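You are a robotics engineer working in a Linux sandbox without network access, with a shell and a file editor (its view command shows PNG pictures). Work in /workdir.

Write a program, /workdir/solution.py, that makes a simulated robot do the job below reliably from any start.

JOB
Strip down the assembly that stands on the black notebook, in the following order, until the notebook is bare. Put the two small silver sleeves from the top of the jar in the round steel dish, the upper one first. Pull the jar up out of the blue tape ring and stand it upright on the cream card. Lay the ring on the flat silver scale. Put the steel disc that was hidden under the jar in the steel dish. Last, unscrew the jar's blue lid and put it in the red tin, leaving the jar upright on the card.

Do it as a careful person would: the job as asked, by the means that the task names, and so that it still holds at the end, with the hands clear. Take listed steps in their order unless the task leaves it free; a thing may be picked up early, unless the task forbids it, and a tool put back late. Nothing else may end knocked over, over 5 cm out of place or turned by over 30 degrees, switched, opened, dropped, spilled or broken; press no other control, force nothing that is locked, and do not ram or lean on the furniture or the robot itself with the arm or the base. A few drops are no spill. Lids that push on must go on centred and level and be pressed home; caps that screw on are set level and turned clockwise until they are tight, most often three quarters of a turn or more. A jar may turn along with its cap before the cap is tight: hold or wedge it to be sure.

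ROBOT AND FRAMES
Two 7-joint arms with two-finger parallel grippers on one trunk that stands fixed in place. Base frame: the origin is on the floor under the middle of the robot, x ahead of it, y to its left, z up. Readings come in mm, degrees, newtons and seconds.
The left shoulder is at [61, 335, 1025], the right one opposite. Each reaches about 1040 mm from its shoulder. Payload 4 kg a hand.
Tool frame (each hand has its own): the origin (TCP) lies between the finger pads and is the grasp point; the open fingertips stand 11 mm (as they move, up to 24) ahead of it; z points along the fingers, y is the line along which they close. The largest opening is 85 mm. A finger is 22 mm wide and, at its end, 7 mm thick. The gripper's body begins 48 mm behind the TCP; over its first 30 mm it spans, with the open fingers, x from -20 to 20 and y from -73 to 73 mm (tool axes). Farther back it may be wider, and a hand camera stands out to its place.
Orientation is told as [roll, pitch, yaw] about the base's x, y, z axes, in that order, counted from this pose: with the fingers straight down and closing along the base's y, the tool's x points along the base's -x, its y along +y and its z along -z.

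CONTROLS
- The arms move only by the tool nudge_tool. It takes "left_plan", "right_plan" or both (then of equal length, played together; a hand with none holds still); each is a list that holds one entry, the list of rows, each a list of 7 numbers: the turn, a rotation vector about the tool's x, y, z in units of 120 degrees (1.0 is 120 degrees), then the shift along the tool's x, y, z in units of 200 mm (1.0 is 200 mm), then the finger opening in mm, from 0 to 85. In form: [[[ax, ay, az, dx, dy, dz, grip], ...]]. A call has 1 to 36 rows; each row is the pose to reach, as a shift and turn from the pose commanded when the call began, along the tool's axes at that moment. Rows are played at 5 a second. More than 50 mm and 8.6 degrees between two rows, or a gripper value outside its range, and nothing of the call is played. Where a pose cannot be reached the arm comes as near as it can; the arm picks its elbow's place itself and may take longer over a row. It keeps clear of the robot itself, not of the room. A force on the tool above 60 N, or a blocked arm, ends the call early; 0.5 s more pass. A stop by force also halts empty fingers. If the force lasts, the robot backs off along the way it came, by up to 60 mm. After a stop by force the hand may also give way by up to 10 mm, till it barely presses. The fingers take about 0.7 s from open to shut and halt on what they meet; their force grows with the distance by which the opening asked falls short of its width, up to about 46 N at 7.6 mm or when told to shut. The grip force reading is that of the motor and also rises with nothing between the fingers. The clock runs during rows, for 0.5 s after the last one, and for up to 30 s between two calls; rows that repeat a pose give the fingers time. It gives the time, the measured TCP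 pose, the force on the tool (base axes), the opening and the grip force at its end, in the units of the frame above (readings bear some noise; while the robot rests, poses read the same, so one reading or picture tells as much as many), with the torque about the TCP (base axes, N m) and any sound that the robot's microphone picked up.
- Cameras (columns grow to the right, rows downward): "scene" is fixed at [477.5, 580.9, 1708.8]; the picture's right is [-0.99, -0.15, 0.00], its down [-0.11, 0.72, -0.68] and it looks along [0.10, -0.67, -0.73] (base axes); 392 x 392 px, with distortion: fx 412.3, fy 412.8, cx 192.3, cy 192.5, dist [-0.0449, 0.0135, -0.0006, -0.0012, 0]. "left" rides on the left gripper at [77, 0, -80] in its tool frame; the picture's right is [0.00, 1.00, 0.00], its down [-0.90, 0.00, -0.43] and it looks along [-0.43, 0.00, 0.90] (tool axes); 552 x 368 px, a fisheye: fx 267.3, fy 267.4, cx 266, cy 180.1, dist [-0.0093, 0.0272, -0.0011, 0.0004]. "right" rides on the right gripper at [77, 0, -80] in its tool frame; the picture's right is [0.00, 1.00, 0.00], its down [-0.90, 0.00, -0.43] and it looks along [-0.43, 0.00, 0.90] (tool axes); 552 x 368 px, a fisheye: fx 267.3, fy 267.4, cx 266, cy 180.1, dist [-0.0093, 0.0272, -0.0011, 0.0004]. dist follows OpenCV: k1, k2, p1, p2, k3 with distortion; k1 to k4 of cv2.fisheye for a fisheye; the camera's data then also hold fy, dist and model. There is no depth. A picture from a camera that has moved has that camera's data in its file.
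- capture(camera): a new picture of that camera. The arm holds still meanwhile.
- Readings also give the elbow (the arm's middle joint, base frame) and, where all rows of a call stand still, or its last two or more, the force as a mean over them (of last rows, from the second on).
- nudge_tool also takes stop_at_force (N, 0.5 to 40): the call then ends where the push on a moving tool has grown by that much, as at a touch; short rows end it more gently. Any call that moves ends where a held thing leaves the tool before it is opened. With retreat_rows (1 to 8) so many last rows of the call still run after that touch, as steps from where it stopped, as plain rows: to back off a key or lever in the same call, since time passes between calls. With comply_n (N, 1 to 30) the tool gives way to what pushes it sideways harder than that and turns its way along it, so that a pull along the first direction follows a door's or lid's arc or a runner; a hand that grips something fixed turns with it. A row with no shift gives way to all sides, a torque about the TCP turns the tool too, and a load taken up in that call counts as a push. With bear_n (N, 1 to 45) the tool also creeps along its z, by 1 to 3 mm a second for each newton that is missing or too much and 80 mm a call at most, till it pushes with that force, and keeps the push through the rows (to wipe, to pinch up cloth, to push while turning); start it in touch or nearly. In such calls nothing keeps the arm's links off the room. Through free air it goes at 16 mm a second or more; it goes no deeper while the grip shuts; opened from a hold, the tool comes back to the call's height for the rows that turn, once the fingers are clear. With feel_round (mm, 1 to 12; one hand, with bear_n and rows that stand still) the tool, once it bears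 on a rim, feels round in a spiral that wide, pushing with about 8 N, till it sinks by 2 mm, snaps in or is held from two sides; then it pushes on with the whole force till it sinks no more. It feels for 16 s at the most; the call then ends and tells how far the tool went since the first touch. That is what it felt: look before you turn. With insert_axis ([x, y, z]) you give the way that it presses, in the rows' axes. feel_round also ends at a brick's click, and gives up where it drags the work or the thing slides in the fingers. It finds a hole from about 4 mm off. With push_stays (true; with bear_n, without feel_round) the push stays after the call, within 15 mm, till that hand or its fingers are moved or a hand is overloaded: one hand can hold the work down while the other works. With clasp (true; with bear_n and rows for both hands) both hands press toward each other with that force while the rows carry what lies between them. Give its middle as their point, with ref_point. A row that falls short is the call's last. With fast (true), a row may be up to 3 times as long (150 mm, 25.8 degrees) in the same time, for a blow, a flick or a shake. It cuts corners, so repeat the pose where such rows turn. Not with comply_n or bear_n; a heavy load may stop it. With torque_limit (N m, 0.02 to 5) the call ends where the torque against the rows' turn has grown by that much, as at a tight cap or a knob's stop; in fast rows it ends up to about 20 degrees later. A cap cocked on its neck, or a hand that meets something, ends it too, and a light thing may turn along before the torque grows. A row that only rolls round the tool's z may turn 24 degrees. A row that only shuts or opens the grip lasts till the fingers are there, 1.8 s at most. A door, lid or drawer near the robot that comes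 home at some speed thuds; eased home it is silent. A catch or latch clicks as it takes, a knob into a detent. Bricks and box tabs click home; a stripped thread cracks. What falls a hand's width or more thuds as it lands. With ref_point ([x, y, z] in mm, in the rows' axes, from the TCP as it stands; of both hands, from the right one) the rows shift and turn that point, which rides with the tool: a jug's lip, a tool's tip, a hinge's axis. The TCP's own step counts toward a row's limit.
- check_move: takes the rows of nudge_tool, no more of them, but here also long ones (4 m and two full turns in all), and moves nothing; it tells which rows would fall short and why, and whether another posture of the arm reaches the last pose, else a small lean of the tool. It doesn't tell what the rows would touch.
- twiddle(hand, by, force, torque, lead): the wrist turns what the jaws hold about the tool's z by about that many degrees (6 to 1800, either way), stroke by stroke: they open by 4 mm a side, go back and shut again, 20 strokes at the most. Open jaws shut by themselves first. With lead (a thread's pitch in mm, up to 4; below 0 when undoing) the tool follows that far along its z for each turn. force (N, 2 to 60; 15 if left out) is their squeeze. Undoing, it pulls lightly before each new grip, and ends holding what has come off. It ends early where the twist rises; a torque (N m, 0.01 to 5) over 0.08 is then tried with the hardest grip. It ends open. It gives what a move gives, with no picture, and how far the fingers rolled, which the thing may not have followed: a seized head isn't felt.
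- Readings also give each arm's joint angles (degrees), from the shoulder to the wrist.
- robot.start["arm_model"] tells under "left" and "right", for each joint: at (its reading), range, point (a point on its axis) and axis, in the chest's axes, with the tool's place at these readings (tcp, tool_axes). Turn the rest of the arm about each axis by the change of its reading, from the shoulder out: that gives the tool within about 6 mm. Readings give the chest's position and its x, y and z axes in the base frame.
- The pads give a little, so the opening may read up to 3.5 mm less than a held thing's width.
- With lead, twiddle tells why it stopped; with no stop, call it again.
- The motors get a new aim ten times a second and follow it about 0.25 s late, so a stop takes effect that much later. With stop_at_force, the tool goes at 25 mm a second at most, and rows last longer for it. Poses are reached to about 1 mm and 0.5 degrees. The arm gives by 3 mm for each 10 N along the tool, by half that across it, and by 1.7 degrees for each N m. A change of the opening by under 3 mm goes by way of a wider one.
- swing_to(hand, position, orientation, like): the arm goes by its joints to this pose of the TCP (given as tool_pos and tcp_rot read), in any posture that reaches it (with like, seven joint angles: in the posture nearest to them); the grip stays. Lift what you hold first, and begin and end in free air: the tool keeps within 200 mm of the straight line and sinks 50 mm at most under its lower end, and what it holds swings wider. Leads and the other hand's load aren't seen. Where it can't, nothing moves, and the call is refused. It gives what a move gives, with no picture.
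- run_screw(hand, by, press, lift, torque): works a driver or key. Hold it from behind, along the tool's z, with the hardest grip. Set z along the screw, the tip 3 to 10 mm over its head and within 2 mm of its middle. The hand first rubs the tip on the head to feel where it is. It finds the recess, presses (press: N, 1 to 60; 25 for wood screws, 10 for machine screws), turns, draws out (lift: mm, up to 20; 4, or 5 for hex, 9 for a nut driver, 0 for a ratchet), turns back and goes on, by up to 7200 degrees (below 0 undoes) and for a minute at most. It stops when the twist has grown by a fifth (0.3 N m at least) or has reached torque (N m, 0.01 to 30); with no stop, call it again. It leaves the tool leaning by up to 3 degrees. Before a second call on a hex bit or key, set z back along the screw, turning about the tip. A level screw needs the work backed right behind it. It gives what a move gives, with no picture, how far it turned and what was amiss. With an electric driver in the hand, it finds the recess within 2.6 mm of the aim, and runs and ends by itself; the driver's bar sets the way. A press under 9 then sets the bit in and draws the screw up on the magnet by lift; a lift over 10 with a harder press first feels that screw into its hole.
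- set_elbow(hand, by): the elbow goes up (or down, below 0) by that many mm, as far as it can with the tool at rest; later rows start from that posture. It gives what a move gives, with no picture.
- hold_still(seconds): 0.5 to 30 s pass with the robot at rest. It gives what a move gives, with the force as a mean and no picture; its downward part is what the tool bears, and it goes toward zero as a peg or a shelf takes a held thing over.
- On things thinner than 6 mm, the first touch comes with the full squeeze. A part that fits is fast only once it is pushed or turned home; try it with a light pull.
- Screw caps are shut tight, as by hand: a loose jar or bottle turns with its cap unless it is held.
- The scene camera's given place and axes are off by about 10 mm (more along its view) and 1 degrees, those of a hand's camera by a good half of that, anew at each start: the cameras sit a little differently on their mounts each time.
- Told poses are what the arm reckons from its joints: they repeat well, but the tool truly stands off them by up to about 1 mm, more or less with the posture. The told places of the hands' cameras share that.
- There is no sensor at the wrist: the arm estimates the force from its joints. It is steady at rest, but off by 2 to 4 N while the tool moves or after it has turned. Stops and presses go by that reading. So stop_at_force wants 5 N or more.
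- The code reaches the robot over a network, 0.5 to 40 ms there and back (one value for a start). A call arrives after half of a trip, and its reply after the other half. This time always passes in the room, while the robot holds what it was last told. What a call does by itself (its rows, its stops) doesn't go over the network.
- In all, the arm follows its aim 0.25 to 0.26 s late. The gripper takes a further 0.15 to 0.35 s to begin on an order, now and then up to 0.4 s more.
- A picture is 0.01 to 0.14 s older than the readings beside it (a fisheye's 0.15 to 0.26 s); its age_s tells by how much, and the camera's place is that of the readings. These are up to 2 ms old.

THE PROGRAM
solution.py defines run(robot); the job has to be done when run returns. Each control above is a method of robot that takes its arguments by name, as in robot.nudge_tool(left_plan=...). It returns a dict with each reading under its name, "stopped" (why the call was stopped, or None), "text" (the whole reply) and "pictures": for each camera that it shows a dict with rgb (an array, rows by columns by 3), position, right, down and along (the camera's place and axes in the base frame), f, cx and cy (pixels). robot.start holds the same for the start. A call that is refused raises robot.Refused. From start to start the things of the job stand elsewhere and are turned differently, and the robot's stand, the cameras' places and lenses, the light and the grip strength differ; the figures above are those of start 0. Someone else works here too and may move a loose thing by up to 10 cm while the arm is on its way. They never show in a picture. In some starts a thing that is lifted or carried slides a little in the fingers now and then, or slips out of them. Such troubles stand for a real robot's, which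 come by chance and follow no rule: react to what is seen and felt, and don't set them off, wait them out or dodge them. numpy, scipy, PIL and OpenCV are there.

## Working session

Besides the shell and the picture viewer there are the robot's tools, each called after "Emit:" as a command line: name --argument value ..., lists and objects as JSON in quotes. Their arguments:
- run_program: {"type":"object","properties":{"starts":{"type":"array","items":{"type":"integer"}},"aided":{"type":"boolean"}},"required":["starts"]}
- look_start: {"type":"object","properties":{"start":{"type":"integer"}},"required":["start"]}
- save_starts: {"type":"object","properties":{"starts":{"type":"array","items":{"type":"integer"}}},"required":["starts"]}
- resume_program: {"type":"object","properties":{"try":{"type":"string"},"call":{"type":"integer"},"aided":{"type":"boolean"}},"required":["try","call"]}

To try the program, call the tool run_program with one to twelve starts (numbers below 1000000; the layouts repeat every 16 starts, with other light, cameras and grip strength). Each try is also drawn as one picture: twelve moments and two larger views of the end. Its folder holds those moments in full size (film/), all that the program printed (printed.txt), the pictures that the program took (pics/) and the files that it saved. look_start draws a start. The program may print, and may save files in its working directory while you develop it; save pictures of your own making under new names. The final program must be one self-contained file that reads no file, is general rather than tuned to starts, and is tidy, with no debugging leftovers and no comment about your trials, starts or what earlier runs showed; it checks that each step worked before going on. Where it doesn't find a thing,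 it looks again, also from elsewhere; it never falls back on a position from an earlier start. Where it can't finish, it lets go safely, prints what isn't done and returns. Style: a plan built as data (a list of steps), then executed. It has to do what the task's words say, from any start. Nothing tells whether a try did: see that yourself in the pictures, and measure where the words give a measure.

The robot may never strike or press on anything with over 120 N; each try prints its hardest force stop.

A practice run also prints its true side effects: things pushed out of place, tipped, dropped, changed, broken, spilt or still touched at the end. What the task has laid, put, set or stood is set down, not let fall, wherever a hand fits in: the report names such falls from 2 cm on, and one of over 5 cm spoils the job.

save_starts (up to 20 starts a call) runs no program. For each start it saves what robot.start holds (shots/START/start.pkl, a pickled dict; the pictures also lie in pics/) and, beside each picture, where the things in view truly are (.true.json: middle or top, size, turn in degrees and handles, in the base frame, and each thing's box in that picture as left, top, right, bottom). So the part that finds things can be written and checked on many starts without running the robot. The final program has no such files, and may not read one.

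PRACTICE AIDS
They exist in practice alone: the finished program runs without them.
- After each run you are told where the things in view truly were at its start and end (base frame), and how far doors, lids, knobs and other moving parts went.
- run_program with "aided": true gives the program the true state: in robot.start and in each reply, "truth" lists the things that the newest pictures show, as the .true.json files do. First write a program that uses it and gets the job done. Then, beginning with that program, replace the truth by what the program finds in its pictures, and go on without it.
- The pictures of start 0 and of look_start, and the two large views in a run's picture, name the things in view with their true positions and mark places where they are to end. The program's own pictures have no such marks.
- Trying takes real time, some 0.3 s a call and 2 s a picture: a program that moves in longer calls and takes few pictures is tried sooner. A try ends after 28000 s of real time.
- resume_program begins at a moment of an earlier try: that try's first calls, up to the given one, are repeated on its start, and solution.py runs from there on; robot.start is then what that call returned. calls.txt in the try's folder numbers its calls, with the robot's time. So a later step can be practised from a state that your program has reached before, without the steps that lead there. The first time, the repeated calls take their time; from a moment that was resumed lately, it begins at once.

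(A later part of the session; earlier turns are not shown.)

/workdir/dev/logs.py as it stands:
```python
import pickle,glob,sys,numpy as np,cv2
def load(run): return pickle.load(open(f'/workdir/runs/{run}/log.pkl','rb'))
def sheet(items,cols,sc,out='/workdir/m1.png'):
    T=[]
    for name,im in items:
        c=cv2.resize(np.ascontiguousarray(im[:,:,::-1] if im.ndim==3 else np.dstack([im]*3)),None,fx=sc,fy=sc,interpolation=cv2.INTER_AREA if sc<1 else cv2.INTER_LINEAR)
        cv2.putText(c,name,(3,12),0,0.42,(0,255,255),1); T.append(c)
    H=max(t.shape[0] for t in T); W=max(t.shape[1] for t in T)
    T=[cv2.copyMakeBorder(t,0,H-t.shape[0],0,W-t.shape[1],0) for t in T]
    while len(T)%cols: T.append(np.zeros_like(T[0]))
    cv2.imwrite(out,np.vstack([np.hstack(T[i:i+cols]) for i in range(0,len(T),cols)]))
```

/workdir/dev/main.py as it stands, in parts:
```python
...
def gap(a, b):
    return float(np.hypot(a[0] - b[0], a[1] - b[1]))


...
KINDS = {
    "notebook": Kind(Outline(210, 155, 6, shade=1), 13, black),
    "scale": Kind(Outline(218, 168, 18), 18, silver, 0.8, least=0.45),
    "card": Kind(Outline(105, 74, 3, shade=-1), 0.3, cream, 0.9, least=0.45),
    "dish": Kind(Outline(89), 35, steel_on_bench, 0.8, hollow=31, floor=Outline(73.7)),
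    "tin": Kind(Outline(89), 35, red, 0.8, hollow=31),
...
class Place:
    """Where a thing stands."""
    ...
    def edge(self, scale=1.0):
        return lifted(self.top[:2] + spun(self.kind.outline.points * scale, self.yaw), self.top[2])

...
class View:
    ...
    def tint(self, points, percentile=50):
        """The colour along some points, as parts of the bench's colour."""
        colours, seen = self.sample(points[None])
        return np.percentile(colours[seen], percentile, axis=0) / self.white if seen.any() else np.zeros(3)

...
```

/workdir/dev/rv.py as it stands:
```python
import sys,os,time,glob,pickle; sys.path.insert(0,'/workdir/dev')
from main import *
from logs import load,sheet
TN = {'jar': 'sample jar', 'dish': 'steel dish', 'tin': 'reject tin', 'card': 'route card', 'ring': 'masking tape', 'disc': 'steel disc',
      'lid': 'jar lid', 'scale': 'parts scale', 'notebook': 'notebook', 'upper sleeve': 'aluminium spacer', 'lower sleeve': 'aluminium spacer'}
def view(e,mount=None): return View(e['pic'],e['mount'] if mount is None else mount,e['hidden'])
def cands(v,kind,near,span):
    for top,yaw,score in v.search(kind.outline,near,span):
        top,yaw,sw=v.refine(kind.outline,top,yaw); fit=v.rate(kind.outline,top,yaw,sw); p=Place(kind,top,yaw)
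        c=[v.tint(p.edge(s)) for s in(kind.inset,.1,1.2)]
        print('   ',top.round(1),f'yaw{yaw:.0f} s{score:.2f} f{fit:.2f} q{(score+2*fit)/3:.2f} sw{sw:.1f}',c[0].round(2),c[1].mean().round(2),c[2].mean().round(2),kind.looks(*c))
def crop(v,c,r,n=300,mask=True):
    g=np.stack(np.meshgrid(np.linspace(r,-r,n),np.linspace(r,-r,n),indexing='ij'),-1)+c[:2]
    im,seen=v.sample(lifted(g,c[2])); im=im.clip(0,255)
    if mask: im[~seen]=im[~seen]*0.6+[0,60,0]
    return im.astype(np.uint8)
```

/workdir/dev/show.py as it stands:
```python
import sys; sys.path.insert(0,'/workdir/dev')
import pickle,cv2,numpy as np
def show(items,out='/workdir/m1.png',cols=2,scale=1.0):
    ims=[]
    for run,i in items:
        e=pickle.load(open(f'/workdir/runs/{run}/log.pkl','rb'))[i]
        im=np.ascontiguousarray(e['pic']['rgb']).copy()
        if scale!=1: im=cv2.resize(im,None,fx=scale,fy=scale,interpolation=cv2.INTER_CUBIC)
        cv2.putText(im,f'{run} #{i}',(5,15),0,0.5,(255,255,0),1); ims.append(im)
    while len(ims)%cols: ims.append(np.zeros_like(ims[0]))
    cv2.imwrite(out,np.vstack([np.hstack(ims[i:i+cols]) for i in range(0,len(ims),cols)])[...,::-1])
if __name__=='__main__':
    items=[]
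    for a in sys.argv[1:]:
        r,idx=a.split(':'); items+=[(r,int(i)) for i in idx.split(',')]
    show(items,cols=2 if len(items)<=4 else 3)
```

```bash
cd /workdir; awk '/STEP put the disc/{f=1} f' runs/027_start160/trace.txt | cut -c1-200 | sed 's/ q\[.*\]//' | head -90
```

```text
 304.2 STEP put the disc in the dish
 306.5 #187 r n5 [ 600. -400. 1150.] h0 t27 o85 -> [599.8, -399.7, 1150.0] F[-0.5, -0.6, 0.8] w85.3 
 310.5 #188 l n17 [640.   10.3 984.5] h-29 t25 o85 -> [639.1, 10.6, 982.8] F[-2.0, -0.4, 1.3] w85.3 
 311.5 SIGHT 39 disc [670.8  -5.6 925. ] q0.97 moved1.2 err[0.8 0.4 0. ] 
 313.9 #191 l n5 [663.6  -1.5 960.3] h-29 t8 o62 -> [662.9, -1.3, 960.0] F[-0.3, 0.6, 2.5] w62.6 
 315.4 #192 l n5 [663.6  -1.5 937.3] h-29 t8 o62 -> [663.3, -2.0, 937.4] F[-0.6, 0.5, -1.3] w62.6 
 317.1 #193 l n2 [663.6  -1.5 937.3] h-29 t8 o0 -> [663.3, -1.9, 937.5] F[-0.5, 0.2, -1.5] w43.5 
 318.2 #194 l n3 [663.6  -1.5 953.3] h-29 t8 o0 -> [663.3, -1.1, 953.3] F[-0.7, 0.6, -3.4] w43.5 
 318.2 DROP disc 6 [635.  74. 965.]
 322.3 #196 l n3 [635.2  74.4 964.4] h-23 t10 o0 -> [635.2, 74.4, 964.5] F[-0.7, 0.4, -0.9] w0.0 SHORT None
 322.3 TROUBLE Trouble('the disc slipped out of the fingers')
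 324.0 #197 l n6 [ 635.2   74.4 1024.4] h-23 t10 o0 -> [634.5, 74.8, 1025.0] F[0.1, 0.3, -1.8] w0.0 
 326.2 #198 l n8 [ 600.  150. 1150.] h0 t27 o85 -> [599.4, 149.8, 1149.5] F[-1.2, -0.1, -2.0] w85.3 
 327.2 SEEK 40 disc 2.0s [([644, 71, 925], 0.94, False), ([644, 71, 925], 0.94, False), ([634, 214, 936], 0.46, False)] true [([642.0, 70.0, 919.0], 0)]
 331.3 #201 l n8 [612.2  85.2 984.5] h-24 t25 o85 -> [611.8, 85.5, 985.4] F[-0.6, -0.9, -1.5] w85.3 
 332.3 SIGHT 41 disc [642.9  70.3 925. ] q0.93 moved0.9 err[0.9 0.3 0. ] 
 334.6 #204 l n5 [635.3  73.7 960.3] h-24 t8 o62 -> [635.3, 73.8, 960.3] F[-0.1, 0.1, -0.9] w62.6 
 336.1 #205 l n5 [635.3  73.7 937.3] h-24 t8 o62 -> [635.2, 73.7, 937.0] F[-0.3, -0.7, 0.5] w62.6 
 337.7 #206 l n2 [635.3  73.7 937.3] h-24 t8 o0 -> [635.3, 73.8, 937.3] F[0.4, 0.0, 0.1] w43.2 
 338.8 #207 l n3 [635.3  73.7 953.3] h-24 t8 o0 -> [635.9, 73.8, 953.7] F[-1.3, 0.0, -2.4] w43.2 
 338.8 DROP disc 7 [598. 176. 975.]
 343.7 #209 l n3 [597.4 175.6 974.9] h-16 t12 o0 -> [598.1, 175.1, 975.0] F[-0.7, -0.1, -0.5] w0.0 SHORT None
 343.7 TROUBLE Trouble('the disc slipped out of the fingers')
 345.4 #210 l n6 [ 597.4  175.6 1034.9] h-16 t12 o0 -> [596.9, 175.4, 1035.2] F[-0.1, -0.8, -0.7] w0.0 
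 347.1 #211 l n6 [ 600.  150. 1150.] h0 t27 o85 -> [599.9, 149.6, 1150.8] F[-0.7, -1.0, -1.0] w85.3 
 348.2 SEEK 42 disc 2.2s [([612, 176, 912], 0.5, False)] true [([616.0, 177.0, 922.0], 67)]
 348.2 UNPROP disc [612. 176. 912.]
 353.9 #214 l n10 [614.2 172.4 978. ] h-56 t15 o0 -> [614.2, 173.2, 977.2] F[0.2, -0.6, 0.2] w0.0 
 356.8 #215 l n25 [614.2 172.4 928. ] h-56 t15 o0 -> [615.2, 172.9, 962.7] F[0.1, -0.1, 0.8] w0.0 touch stopped in row 12 (left hand): the force on the tool changed by a
 360.3 #216 l n15 [585.3 147.8 960.2] h-56 t15 o0 -> [584.7, 146.9, 961.4] F[-0.6, 0.3, -0.1] w0.0 
 361.4 #217 l n3 [585.3 147.8 995.2] h-56 t15 o0 -> [584.5, 147.6, 995.6] F[-0.8, 0.2, -1.0] w0.0 
 363.5 #218 l n8 [549.4 162.4 971.5] h-19 t25 o85 -> [549.1, 163.0, 972.3] F[0.3, 0.1, -0.7] w85.3 
 364.5 MOVED steel dish [660. 211. 918.] [664. 214. 918.]
 364.5 SIGHT 43 disc NONE 
 366.2 #221 l n5 [ 549.4  162.4 1041.5] h-19 t25 o85 -> [549.5, 162.1, 1042.0] F[0.0, 0.8, -0.6] w85.3 
 367.2 SIGHT 44 disc NONE 
 368.9 #224 l n5 [ 549.4  252.4 1041.5] h-19 t25 o85 -> [549.0, 252.4, 1041.9] F[0.4, 0.1, -0.5] w85.3 
 369.9 SIGHT 45 disc NONE 
 372.1 #227 l n8 [ 549.4   72.4 1041.5] h-19 t25 o85 -> [550.2, 71.5, 1041.4] F[-0.4, -0.4, -0.5] w85.3 
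 373.1 SIGHT 46 disc NONE 
 375.8 #230 l n10 [ 570.  280. 1130.] h0 t27 o85 -> [570.0, 280.4, 1129.8] F[-0.6, 0.4, 0.3] w85.3 
 376.8 SEEK 47 disc 2.5s [([612, 176, 912], 0.5, False)] true [([617.0, 179.0, 922.0], 61)]
 381.2 #233 l n7 [ 600.  420. 1130.] h0 t27 o85 -> [600.3, 420.0, 1130.9] F[-1.0, 0.0, 0.3] w85.3 
 382.2 SEEK 48 disc 2.5s [([606, 187, 912], 0.5, False), ([666, 227, 916], 0.4, False)] true [([617.0, 179.0, 922.0], 61)]
 382.2 UNPROP disc [606. 187. 912.]
 388.6 #236 l n12 [608.2 183.  978. ] h-55 t15 o0 -> [607.3, 182.8, 977.8] F[-1.1, -0.6, 1.0] w0.0 
 391.7 #237 l n25 [608.2 183.  928. ] h-55 t15 o0 -> [608.6, 183.6, 959.6] F[-0.6, -0.3, -0.6] w0.0 touch stopped in row 13 (left hand): the force on the tool changed by
 395.2 #238 l n15 [571.9 170.3 957.1] h-55 t15 o0 -> [571.7, 169.8, 957.8] F[1.6, -0.3, -1.2] w0.0 
 396.3 #239 l n3 [571.9 170.3 992.1] h-55 t15 o0 -> [571.1, 170.7, 993.1] F[1.4, 1.2, -1.3] w0.0 
 398.5 #240 l n8 [536.2 183.7 971.5] h-18 t25 o85 -> [536.0, 183.8, 972.3] F[0.2, 1.2, -1.0] w84.7 
 399.5 MOVED steel dish [664. 214. 918.] [667. 217. 918.]
 399.5 SIGHT 49 disc NONE 
 401.1 #243 l n5 [ 536.2  183.7 1041.5] h-18 t25 o85 -> [536.5, 184.4, 1041.5] F[0.5, 0.7, -1.8] w84.7 
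 402.1 SIGHT 50 disc [623.8 181.8 912. ] q0.62 moved55.5 err[  4.8   1.8 -38. ] 
 403.8 #246 l n5 [590.6 190.8 971.5] h-15 t25 o85 -> [590.6, 191.2, 971.5] F[1.4, 0.7, -0.7] w84.7 
 404.8 SIGHT 51 disc NONE 
 406.8 #249 l n5 [ 590.6  190.8 1041.5] h-15 t25 o85 -> [590.5, 190.0, 1042.1] F[0.9, -0.6, -1.3] w84.7 
 407.8 SIGHT 52 disc NONE 
 409.9 #252 l n6 [ 590.6  280.8 1041.5] h-15 t25 o85 -> [590.2, 280.9, 1041.4] F[0.7, 0.8, -1.2] w84.7 
 410.9 SIGHT 53 disc NONE 
 413.6 #255 l n9 [ 590.6  100.8 1041.5] h-15 t25 o85 -> [591.6, 100.3, 1041.2] F[1.5, 1.7, -1.5] w84.7 
 414.6 SIGHT 54 disc [622.9 178.  926. ] q0.58 moved3.9 err[  3.9  -2.  -24. ] 
 418.9 #258 l n11 [617.  172.2 961.3] h44 t8 o62 -> [616.8, 172.4, 961.0] F[1.1, 0.9, -1.3] w61.9 
 420.4 #259 l n5 [617.  172.2 938.3] h44 t8 o62 -> [617.1, 172.4, 938.8] F[0.4, 0.2, 0.1] w61.9 
 422.3 #260 l n2 [617.  172.2 938.3] h44 t8 o0 -> [617.0, 171.9, 938.7] F[-0.3, 1.1, 0.9] w43.5 
 423.4 #261 l n3 [617.  172.2 954.3] h44 t8 o0 -> [616.4, 172.0, 954.2] F[-0.3, -0.9, -0.6] w43.5 
 423.4 DROP disc 6 [603. 193. 973.]
 427.9 #263 l n3 [602.5 192.  973.2] h24 t10 o0 -> [602.8, 192.4, 973.0] F[-1.1, -0.2, -0.1] w0.0 SHORT None
 427.9 TROUBLE Trouble('the disc slipped out of the fingers')
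 429.6 #264 l n5 [ 602.5  192.  1033.2] h24 t10 o0 -> [602.6, 192.5, 1034.0] F[-0.1, 0.1, 0.9] w0.0 
 431.5 #265 l n7 [ 600.  150. 1150.] h0 t27 o85 -> [600.8, 149.7, 1150.3] F[-1.0, -0.2, 0.5] w85.3 
 432.5 SEEK 55 disc 2.2s [([612, 176, 912], 0.5, False), ([646, 220, 936], 0.48, False)] true [([626.0, 183.0, 922.0], 67)]
 432.5 UNPROP disc [612. 176. 912.]
 438.2 #268 l n10 [614.2 172.4 978. ] h-56 t15 o0 -> [614.6, 172.9, 977.6] F[-0.3, 0.7, 0.6] w0.0 
 443.9 #269 l n25 [614.2 172.4 928. ] h-56 t15 o0 -> [614.1, 171.7, 933.5] F[-0.5, -0.9, -0.3] w0.0 touch stopped in row 25 (left hand): the force on the tool changed by
 447.4 #270 l n15 [584.2 146.6 931. ] h-56 t15 o0 -> [584.9, 147.2, 931.6] F[0.0, 0.0, 0.7] w0.0 
 448.5 #271 l n3 [584.2 146.6 966. ] h-56 t15 o0 -> [583.9, 146.7, 966.7] F[0.0, -1.6, -0.4] w0.0 
 451.4 #272 l n8 [549.4 162.4 971.5] h-19 t25 o85 -> [549.1, 162.4, 971.4] F[-0.2, -1.4, 0.0] w85.3 
 452.4 MOVED steel dish [670. 218. 918.] [677. 225. 918.]
 452.4 SIGHT 56 disc NONE 
 454.1 #275 l n5 [ 549.4  162.4 1041.5] h-19 t25 o85 -> [549.3, 163.2, 1041.5] F[0.1, -0.1, 0.8] w85.3 
 455.1 SIGHT 57 disc [635.7 191.5 912. ] q0.61 moved67.3 err[  4.7   2.5 -35. ] 
 457.0 #278 l n6 [602.3 199.8 971.5] h-14 t25 o85 -> [602.5, 201.1, 971.4] F[-0.3, 0.4, 0.4] w85.3 
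 458.0 SIGHT 58 disc NONE 
 459.9 #281 l n5 [ 602.3  199.8 1041.5] h-14 t25 o85 -> [601.9, 199.9, 1041.5] F[-0.4, -0.2, -0.4] w85.3 
 460.9 SIGHT 59 disc NONE 
 462.9 #284 l n5 [ 602.3  289.8 1041.5] h-14 t25 o85 -> [601.9, 290.0, 1041.0] F[-0.7, -0.8, 0.7] w85.3 
 463.9 SIGHT 60 disc NONE 
 466.4 #287 l n8 [ 602.3  109.8 1041.5] h-14 t25 o85 -> [602.4, 109.7, 1042.1] F[0.8, 0.4, 0.1] w85.3 
 467.4 SIGHT 61 disc NONE 
```

View /workdir/runs/027_start160/film.png

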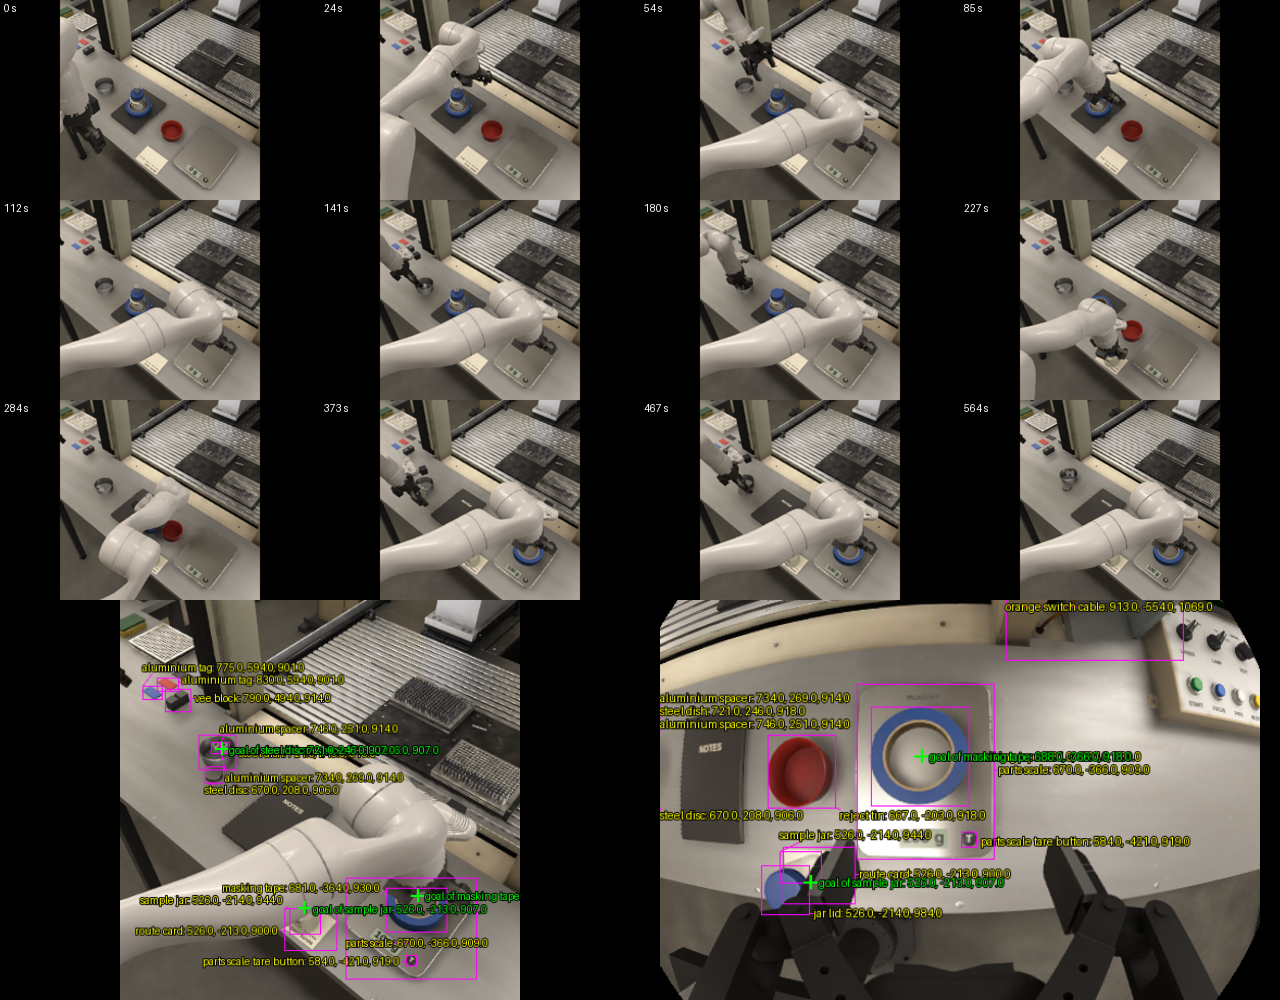

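```bash
cd /workdir && awk '/STEP put the disc/{f=1} f' runs/027_start160/trace.txt | cut -c1-200 | sed 's/ q\[.*\]//' | sed -n '91,200p' | grep -v '#' ; for s in 161 166 169 172 174; do echo == $s; awk '/STEP put the disc/{f=1} f' runs/027_start$s/trace.txt | grep -E "DROP|SEEK|NONE|UNPROP|MOVED|TROUBLE.*(closed|room|met)" | cut -c1-210; done
```

```text
 470.7 SIGHT 62 disc NONE 
 473.7 SIGHT 63 disc NONE 
 476.6 SIGHT 64 disc NONE 
 480.2 SIGHT 65 disc NONE 
 483.7 SEEK 66 disc 2.2s [([708, 242, 912], 0.5, False)] true [([631.0, 189.0, 922.0], 62)]
 483.7 UNPROP disc [708. 242. 912.]
 501.7 MOVED steel dish [677. 225. 918.] [715. 243. 918.]
 501.7 SIGHT 67 disc NONE 
 504.4 SIGHT 68 disc [634.7 187.7 912. ] q0.67 moved130.3 err[ 3.7 -1.3  0. ] 
 507.6 SIGHT 69 disc [630.9 189.  912. ] q0.84 moved4.0 err[-0.1  0.   0. ] 
 519.7 TROUBLE Trouble('the fingers have no room round the disc')
 523.9 MOVED steel dish [715. 243. 918.] [720. 246. 918.]
 523.9 SIGHT 70 disc [669.9 206.3 912. ] q0.84 moved1.9 err[-0.1  0.3  0. ] 
 533.2 TROUBLE Trouble('the fingers have no room round the disc')
 537.2 SIGHT 71 disc [670.4 206.7 912. ] q0.87 moved1.5 err[ 0.4 -0.3  0. ] 
 546.6 TROUBLE Trouble('the fingers have no room round the disc')
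 550.6 SIGHT 72 disc [671.  206.6 912. ] q0.85 moved1.6 err[1.  0.6 0. ] 
 560.4 TROUBLE Trouble('the fingers have no room round the disc')
 561.9 STEP draw the hands back
== 161
 285.6 DROP disc 7 [646. 209. 966.]
 295.0 SEEK 35 disc 2.2s [([656, 208, 912], 0.86, False), ([656, 208, 912], 0.86, False), ([772, 382, 916], 0.47, False)] true [([655.0, 208.0, 906.0], 0)]
 308.4 DROP disc 7 [665. 277. 960.]
 317.9 SEEK 37 disc 2.4s [([678, 269, 912], 0.5, False), ([745, 381, 936], 0.51, False), ([755, 369, 936], 0.46, False)] true [([676.0, 270.0, 906.0], 0)]
 330.9 DROP disc 5 [677. 319. 969.]
 340.2 SEEK 39 disc 2.5s [([744, 381, 936], 0.58, False), ([744, 381, 936], 0.58, False), ([753, 388, 916], 0.53, False)] true [([686.0, 322.0, 906.0], 0)]
 349.1 SIGHT 41 disc NONE 
 351.9 SIGHT 42 disc NONE 
 361.2 TROUBLE Trouble('the left hand closed to 0 mm, not 44 mm')
 365.4 SIGHT 44 disc NONE 
 368.1 SIGHT 45 disc NONE 
 370.9 SIGHT 46 disc NONE 
 374.2 SIGHT 47 disc NONE 
 377.1 SEEK 48 disc 2.6s [([435, 200, 936], 0.7, False), ([765, 374, 916], 0.49, False), ([752, 390, 916], 0.44, False)] true [([686.0, 322.0, 906.0], 0)]
 388.8 SIGHT 51 disc NONE 
 391.6 SIGHT 52 disc NONE 
 394.3 SIGHT 53 disc NONE 
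 397.6 SIGHT 54 disc NONE 
 413.9 DROP disc 4 [680. 343. 972.]
 422.9 SEEK 57 disc 2.6s [([686, 341, 912], 0.62, False), ([686, 341, 912], 0.62, False), ([741, 385, 916], 0.42, False)] true [([686.0, 341.0, 906.0], 0)]
 546.7 DROP lid 7 [ 687. -133. 1028.]
 555.8 SEEK 64 lid 2.9s [([725, -233, 933], 0.91, False), ([725, -233, 933], 0.91, False), ([724, -232, 933], 0.77, False)] true [([725.0, -233.0, 925.0], 180)]
== 166
 280.9 DROP disc 17 [602. 399. 979.]
 293.6 SEEK 35 disc 2.3s [([604, 441, 912], 0.96, False), ([604, 441, 912], 0.96, False), ([604, 441, 912], 0.79, False)] true [([604.0, 441.0, 906.0], 180)]
 306.3 DROP disc 16 [598. 427. 979.]
 318.4 SEEK 37 disc 2.4s [([600, 418, 912], 0.96, False), ([600, 418, 912], 0.96, False), ([600, 418, 912], 0.78, False)] true [([600.0, 419.0, 906.0], 180)]
 332.6 DROP disc 9 [598. 427. 979.]
 343.1 SEEK 39 disc 2.2s [([599, 424, 912], 0.96, False), ([599, 424, 912], 0.96, False), ([585, 342, 936], 0.51, False)] true [([599.0, 424.0, 906.0], 180)]
 356.6 DROP disc 4 [592. 427. 971.]
 365.6 SEEK 41 disc 2.3s [([600, 414, 912], 0.97, False), ([600, 414, 912], 0.97, False), ([600, 414, 912], 0.79, False)] true [([600.0, 414.0, 906.0], 180)]
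 485.6 DROP lid 9 [ 707. -172. 1005.]
 495.1 SEEK 48 lid 2.6s [([690, -135, 915], 0.95, False), ([690, -135, 915], 0.95, False), ([688, -135, 915], 0.0, False)] true [([689.0, -135.0, 907.0], 180)]
== 169
 283.0 DROP disc 14 [545. 303. 979.]
 294.4 SEEK 35 disc 2.4s [([553, 291, 912], 0.91, False), ([553, 291, 912], 0.91, False), ([558, 279, 912], 0.5, False)] true [([552.0, 290.0, 906.0], 0)]
 308.0 DROP disc 7 [545. 303. 979.]
 318.0 SEEK 37 disc 2.5s [([551, 293, 912], 0.92, False), ([551, 293, 912], 0.92, False), ([558, 279, 912], 0.5, False)] true [([551.0, 292.0, 906.0], 0)]
 331.1 DROP disc 5 [544. 300. 973.]
 340.5 SEEK 39 disc 2.7s [([549, 298, 912], 0.93, False), ([549, 298, 912], 0.93, False), ([558, 279, 912], 0.5, False)] true [([549.0, 297.0, 906.0], 0)]
 354.3 DROP disc 8 [544. 302. 979.]
 364.4 SEEK 41 disc 2.5s [([553, 293, 912], 0.92, False), ([553, 293, 912], 0.92, False), ([561, 281, 912], 0.5, False)] true [([553.0, 293.0, 906.0], 0)]
 479.4 DROP lid 8 [ 640. -160. 1006.]
 488.8 SEEK 48 lid 3.0s [([645, -174, 915], 0.95, False), ([645, -174, 915], 0.95, False), ([644, -173, 915], 0.0, False)] true [([645.0, -174.0, 907.0], 0)]
== 172
 279.1 DROP disc 6 [584. 184. 963.]
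 287.7 SEEK 35 disc 2.1s [([590, 198, 912], 0.74, False), ([590, 198, 912], 0.74, False)] true [([591.0, 196.0, 913.0], 20)]
 301.2 DROP disc 7 [569. 275. 958.]
 311.1 SEEK 37 disc 2.3s [([579, 268, 912], 0.96, False), ([579, 268, 912], 0.96, False), ([591, 400, 936], 0.42, False)] true [([578.0, 268.0, 906.0], 0)]
 323.1 DROP disc 9 [533. 397. 979.]
 332.1 SEEK 39 disc 2.6s [([540, 397, 912], 0.96, False), ([540, 397, 912], 0.96, False), ([556, 400, 912], 0.5, False)] true [([539.0, 397.0, 906.0], 0)]
 497.0 DROP lid 8 [ 728. -180.  981.]
 506.9 SEEK 46 lid 2.8s [([746, -168, 915], 0.89, False), ([746, -168, 915], 0.89, False), ([742, -167, 915], 0.0, False)] true [([748.0, -168.0, 907.0], 0)]
== 174
 290.0 DROP disc 9 [576. 168. 970.]
 299.8 SEEK 36 disc 2.2s [([584, 171, 912], 0.98, False), ([584, 171, 912], 0.98, False)] true [([584.0, 170.0, 919.0], 0)]
 299.8 UNPROP disc [584. 171. 912.]
 322.5 DROP disc 11 [551. 243. 961.]
 331.9 SEEK 38 disc 2.6s [([587, 244, 912], 0.93, False), ([587, 244, 912], 0.93, False), ([543, 348, 936], 0.58, False)] true [([586.0, 243.0, 906.0], 0)]
 345.6 DROP disc 8 [539. 269. 971.]
 355.2 SEEK 40 disc 2.4s [([551, 275, 912], 0.97, False), ([551, 275, 912], 0.97, False), ([551, 275, 912], 0.8, False)] true [([550.0, 274.0, 906.0], 0)]
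 372.1 DROP disc 6 [539. 312. 975.]
 381.2 SEEK 43 disc 2.4s [([532, 305, 912], 0.5, False)] true [([548.0, 318.0, 941.0], 0)]
 381.2 UNPROP disc [532. 305. 912.]
 399.0 MOVED steel dish [565. 350. 918.] [575. 370. 918.]
 513.8 DROP lid 9 [ 623. -181.  984.]
 523.4 SEEK 52 lid 2.5s [([625, -103, 915], 0.97, False), ([625, -103, 915], 0.97, False), ([624, -103, 915], 0.0, False)] true [([624.0, -102.0, 907.0], 180)]
```

```bash
cd /workdir && awk '/STEP put the disc/{f=1} f' runs/027_start161/trace.txt | grep -v ' #[0-9]' | sed -n '8,45p' | cut -c1-210; python3 dev/show.py 027_start161:39,40,43,48,49,50; awk '/STEP put the disc/{f=1} f' runs/027_start174/trace.txt | sed 's/ q\[.*\]//' | awk '$1>370 && $1<440' | cut -c1-150
```

```text
 313.4 TROUBLE Trouble('the disc slipped out of the fingers')
 317.9 SEEK 37 disc 2.4s [([678, 269, 912], 0.5, False), ([745, 381, 936], 0.51, False), ([755, 369, 936], 0.46, False)] true [([676.0, 270.0, 906.0], 0)]
 323.5 SIGHT 38 disc [675.8 269.1 912. ] q0.80 moved2.2 err[-0.2 -0.9  0. ] 
 330.9 DROP disc 5 [677. 319. 969.]
 335.5 TROUBLE Trouble('the disc slipped out of the fingers')
 340.2 SEEK 39 disc 2.5s [([744, 381, 936], 0.58, False), ([744, 381, 936], 0.58, False), ([753, 388, 916], 0.53, False)] true [([686.0, 322.0, 906.0], 0)]
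 346.3 SIGHT 40 disc [696.  325.8 936. ] q0.70 moved72.9 err[10.   3.8 24. ] 
 349.1 SIGHT 41 disc NONE 
 351.9 SIGHT 42 disc NONE 
 354.6 SIGHT 43 disc [688.8 328.9 936. ] q0.60 moved7.9 err[ 2.8  6.9 24. ] 
 361.2 TROUBLE Trouble('the left hand closed to 0 mm, not 44 mm')
 365.4 SIGHT 44 disc NONE 
 368.1 SIGHT 45 disc NONE 
 370.9 SIGHT 46 disc NONE 
 374.2 SIGHT 47 disc NONE 
 377.1 SEEK 48 disc 2.6s [([435, 200, 936], 0.7, False), ([765, 374, 916], 0.49, False), ([752, 390, 916], 0.44, False)] true [([686.0, 322.0, 906.0], 0)]
 383.3 SIGHT 49 disc [366.7 166.2 936. ] q0.57 moved76.7 err[-319.3 -155.8   24. ] 
 386.0 SIGHT 50 disc [308.1 137.5 936. ] q0.62 moved65.3 err[-377.9 -184.5   24. ] 
 388.8 SIGHT 51 disc NONE 
 391.6 SIGHT 52 disc NONE 
 394.3 SIGHT 53 disc NONE 
 397.6 SIGHT 54 disc NONE 
 403.7 SIGHT 55 disc [688.5 321.8 916. ] q0.86 moved92.5 err[ 2.5 -0.2  4. ] 
 406.7 SIGHT 56 disc [686.5 321.1 916. ] q0.70 moved2.2 err[ 0.5 -0.9  4. ] 
 413.9 DROP disc 4 [680. 343. 972.]
 418.2 TROUBLE Trouble('the disc slipped out of the fingers')
 422.9 SEEK 57 disc 2.6s [([686, 341, 912], 0.62, False), ([686, 341, 912], 0.62, False), ([741, 385, 916], 0.42, False)] true [([686.0, 341.0, 906.0], 0)]
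 428.8 SIGHT 58 disc [686.4 340.8 912. ] q0.82 moved1.0 err[ 0.4 -0.2  0. ] 
 440.9 SIGHT 59 dish [764.3 389.4 935. ] q0.86 moved0.5 err[ 0.3 -0.6  0. ] 
 451.9 LOWER 19.4
 458.8 LOWER 0.8
 465.1 SIGHT 60 dish [765.7 388.8 935. ] q0.82 moved1.5 err[ 0.7 -0.2  0. ] 
 465.1 SIGHT 60 lower sleeve [740.2 394.8 924. ] q0.82 moved0.2 err[ 1.2 -1.2  0. ] 
 465.1 SIGHT 60 disc [779.7 385.8 916. ] q0.91 moved0.3 err[ 0.7 -0.2  0. ] 
 465.1 STEP unscrew the lid
 474.0 SIGHT 61 jar [612.9 -61.3 991.3] q0.92 moved0.3 err[ 0.9 -0.3 -0.7] 
 482.3 SIGHT 62 jar [612.9 -61.6 991.3] q0.92 moved0.3 err[ 0.9 -0.6 -0.7] 
 490.1 SIGHT 63 jar [612.8 -61.8 991.3] q0.85 moved0.2 err[ 0.8 -0.8 -0.7] 
 371.1 #219 l n4 [516.2 282.6 979.2] h48 t15 o0 -> [516.7, 283.0, 979.2] F[1.2, 1.2, 0.4] w44.0 
 372.1 SIGHT 42 dish [566.2 351.9 935. ] q0.84 moved0.5 err[1.2 0.9 0. ] 
 372.1 DROP disc 6 [539. 312. 975.]
 376.8 #223 l n3 [538.5 312.8 974.7] h29 t12 o0 -> [538.5, 312.8, 974.7] F[0.4, 0.5, -0.5] w0.0 SHORT None
 376.8 TROUBLE Trouble('the disc slipped out of the fingers')
 378.3 #224 l n5 [ 538.5  312.8 1034.7] h29 t12 o0 -> [538.7, 312.6, 1035.5] F[2.0, -0.1, 3.0] w0.0 
 380.2 #225 l n7 [ 570.  280. 1130.] h0 t27 o85 -> [570.8, 279.4, 1130.1] F[0.3, 2.7, 0.8] w85.2 
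 381.2 SEEK 43 disc 2.4s [([532, 305, 912], 0.5, False)] true [([548.0, 318.0, 941.0], 0)]
 381.2 UNPROP disc [532. 305. 912.]
 386.0 #228 l n9 [535.  301.6 978. ] h-44 t15 o0 -> [535.2, 301.6, 977.4] F[0.9, 1.4, 2.5] w0.0 
 391.2 #229 l n25 [535.  301.6 928. ] h-44 t15 o0 -> [535.1, 302.2, 937.6] F[-2.3, 1.1, 0.5] w0.0 touch stopped in row 23 (left hand): the force on th
 394.7 #230 l n15 [510.  272.3 935.1] h-44 t15 o0 -> [511.3, 272.8, 937.7] F[0.4, 2.2, 6.0] w0.0 
 395.8 #231 l n3 [510.  272.3 970.1] h-44 t15 o0 -> [509.7, 272.0, 969.5] F[-0.1, 0.3, -1.5] w0.0 
 398.0 #232 l n8 [472.6 279.3 971.5] h-8 t25 o85 -> [472.5, 279.0, 971.0] F[1.4, 1.0, -3.0] w85.2 
 399.0 MOVED steel dish [565. 350. 918.] [575. 370. 918.]
 399.0 SIGHT 44 disc [531.2 279.1 912. ] q0.89 moved24.9 err[1.2 1.1 0. ] 
 400.3 #235 l n3 [497.  283.1 971.5] h-7 t25 o85 -> [497.0, 283.2, 970.8] F[-0.1, -0.1, -1.8] w85.2 
 401.4 SIGHT 45 disc [531.1 279.  912. ] q0.94 moved0.1 err[1.1 1.  0. ] 
 404.3 #238 l n7 [523.5 275.8 960.1] h23 t8 o62 -> [523.2, 275.0, 959.4] F[-1.5, 0.6, -1.8] w62.4 
 406.4 #239 l n8 [523.5 275.8 924.3] h23 t8 o62 -> [523.4, 275.0, 923.4] F[-0.1, 0.2, 1.4] w62.4 
 408.5 #240 l n2 [523.5 275.8 924.3] h23 t8 o0 -> [523.3, 275.1, 923.8] F[0.1, 0.5, 1.2] w44.0 
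 409.6 #241 l n3 [523.5 275.8 940.3] h23 t8 o0 -> [522.9, 275.5, 940.9] F[1.4, -0.3, -1.0] w44.0 
 411.4 #242 l n6 [516.  283.1 979.2] h48 t15 o0 -> [516.3, 283.2, 979.3] F[1.9, -1.2, -1.8] w44.0 
 412.4 SIGHT 46 dish [575.8 371.3 935. ] q0.92 moved21.6 err[0.8 1.3 0. ] 
 416.5 #245 l n15 [517.8 433.7 979.2] h-42 t15 o0 -> [517.8, 433.9, 979.2] F[0.2, -0.6, -2.1] w44.0 
 417.5 SIGHT 47 dish [576.1 371.3 935. ] q0.87 moved0.2 err[1.1 1.3 0. ] 
 420.2 #248 l n9 [579.3 371.5 974.3] h3 t8 o0 -> [579.4, 370.9, 973.5] F[2.4, -2.0, -0.1] w44.0 
 422.3 #249 l n7 [579.3 371.5 936.3] h3 t8 o0 -> [578.7, 371.6, 936.2] F[-0.9, 0.5, -0.6] w44.0 
 425.8 #251 l n19 [579.3 371.5 908.3] h3 t8 o0 -> [579.5, 371.5, 927.9] F[-1.7, 1.5, 0.2] w44.0 touch stopped in row 9 (left hand): the force on the t
 425.8 LOWER -0.4
 427.2 #252 l n2 [579.5 371.5 927.9] h3 t8 o47 -> [579.4, 371.4, 927.9] F[-1.6, 1.5, 0.2] w46.8 
 428.1 #253 l n2 [579.5 371.5 941.6] h3 t8 o47 -> [579.3, 371.9, 941.3] F[-0.5, -0.4, -0.9] w46.8 
 429.2 #254 l n3 [579.5 371.5 966.6] h3 t8 o47 -> [578.8, 371.7, 966.7] F[0.4, -0.7, -1.6] w46.8 
 430.8 #255 l n5 [553.2 369.5 975.5] h4 t25 o85 -> [553.3, 369.7, 975.8] F[0.5, 3.1, -2.3] w84.8 
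 431.8 SIGHT 48 dish [576.6 371.6 935. ] q0.85 moved0.6 err[1.6 0.6 0. ] 
 431.8 SIGHT 48 upper sleeve [557.9 354.1 924. ] q0.85 moved5.4 err[0.9 1.1 0. ] 
 431.8 SIGHT 48 lower sleeve [551.7 377.1 924. ] q0.72 moved5.3 err[1.7 1.1 0. ] 
 431.8 SIGHT 48 disc [588.  372.6 916. ] q0.87 moved0.3 err[1.  0.6 0. ] 
 431.8 STEP unscrew the lid
 437.4 #258 l n9 [ 600.  400. 1150.] h0 t27 o85 -> [600.9, 400.2, 1149.4] F[-0.5, 3.9, -2.1] w84.8 
```

View /workdir/m1.png

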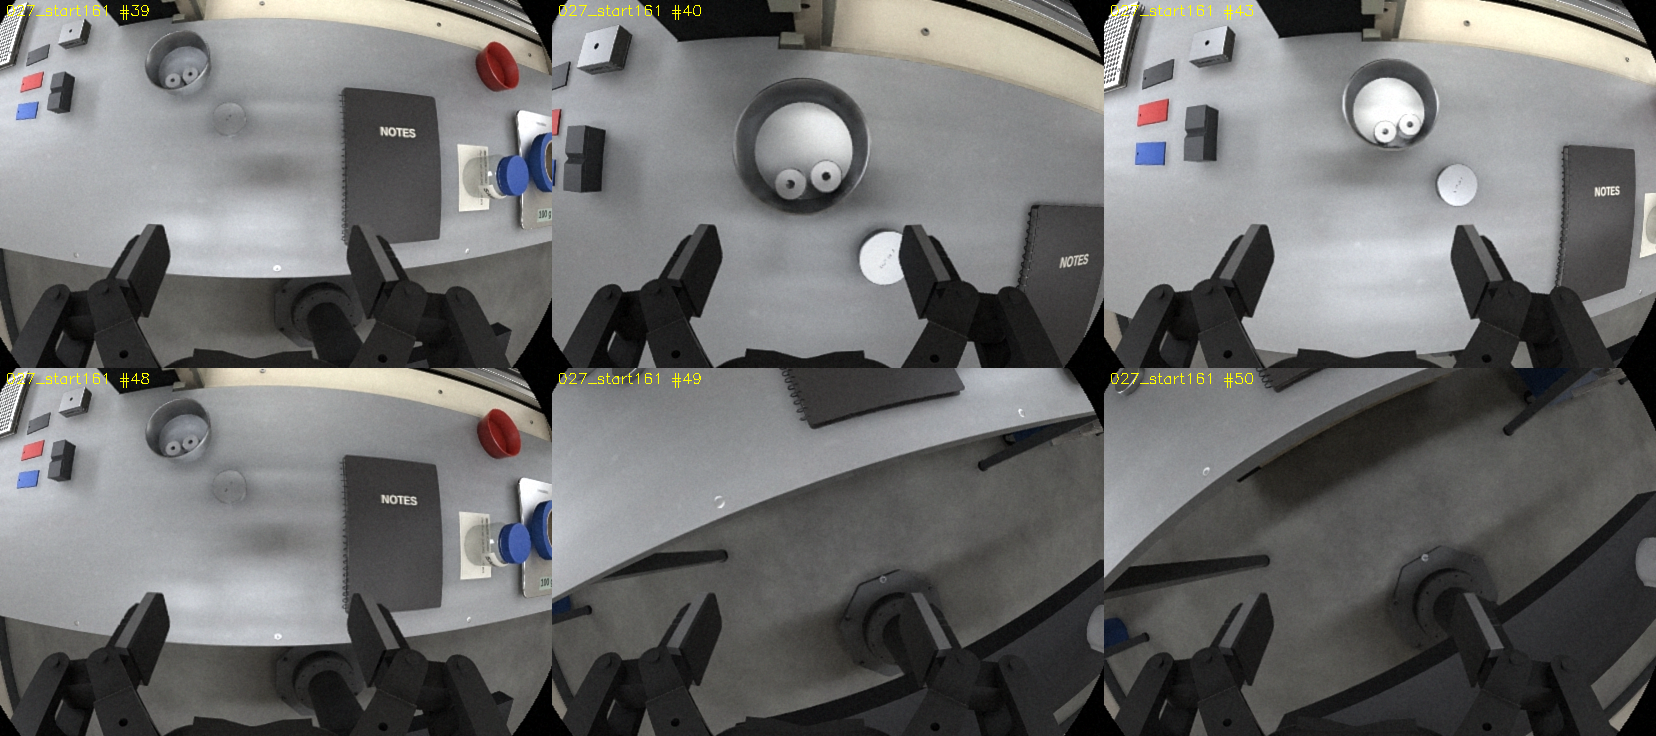

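```bash
cd /workdir && cat > /tmp/t9.py <<'EOF'
import sys; sys.path.insert(0,'/workdir/dev')
from rv import *
import glob
good=[];bad=[]
for d in sorted(glob.glob('/workdir/runs/02[2-7]_*')):
    try: L=pickle.load(open(d+'/log.pkl','rb'))
    except Exception: continue
    for i,e in enumerate(L):
        T=[t for t in e['truth'] if t['name']=='steel disc']
        for name,b,f in e['sights']:
            if name=='disc' and f is not None:
                v=view(e); p=Place(KINDS['disc'],f[0]); m=v.tint(p.edge(.7)).mean(); a=v.tint(p.edge(1.2)).mean()
                ok=T and gap(T[0]['centre'],f[0])<12
                (good if ok else bad).append((round(float(m),2),round(float(a),2),d[-12:],i,round(float(f[2]),2)))
        if 'seek' in e and T and T[0]['tilt'] in (0,180) and e['seek'][0]=='disc':
            v=view(e); p=Place(KINDS['disc'],np.array(T[0]['centre'],float)+[0,0,6]); good.append((round(float(v.tint(p.edge(.7)).mean()),2),'seek',d[-12:],i))
good.sort(key=lambda g:g[0]); print(len(good),good[:12]); print(bad)
EOF
python3 /tmp/t9.py
```

```text
175 [(0.48, 0.67, '027_start160', 57, 0.61), (0.5, 'seek', '025_start144', 35), (0.5, 'seek', '025_start144', 37), (0.5, 0.7, '027_start160', 50, 0.62), (0.51, 0.36, '025_start149', 42, 0.82), (0.51, 0.32, '026_start151', 87, 0.67), (0.52, 0.34, '026_start151', 90, 0.57), (0.55, 0.58, '027_start160', 54, 0.58), (0.62, 0.37, '024_start133', 45, 0.87), (0.62, 0.41, '026_start149', 46, 0.85), (0.64, 0.37, '023_start133', 46, 0.85), (0.69, 0.33, '026_start149', 41, 0.87)]
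[(0.76, 0.28, '023_start131', 41, 0.97), (1.57, 0.89, '026_start151', 76, 0.59), (0.26, 0.28, '027_start161', 49, 0.57), (0.43, 0.46, '027_start161', 50, 0.62)]
```

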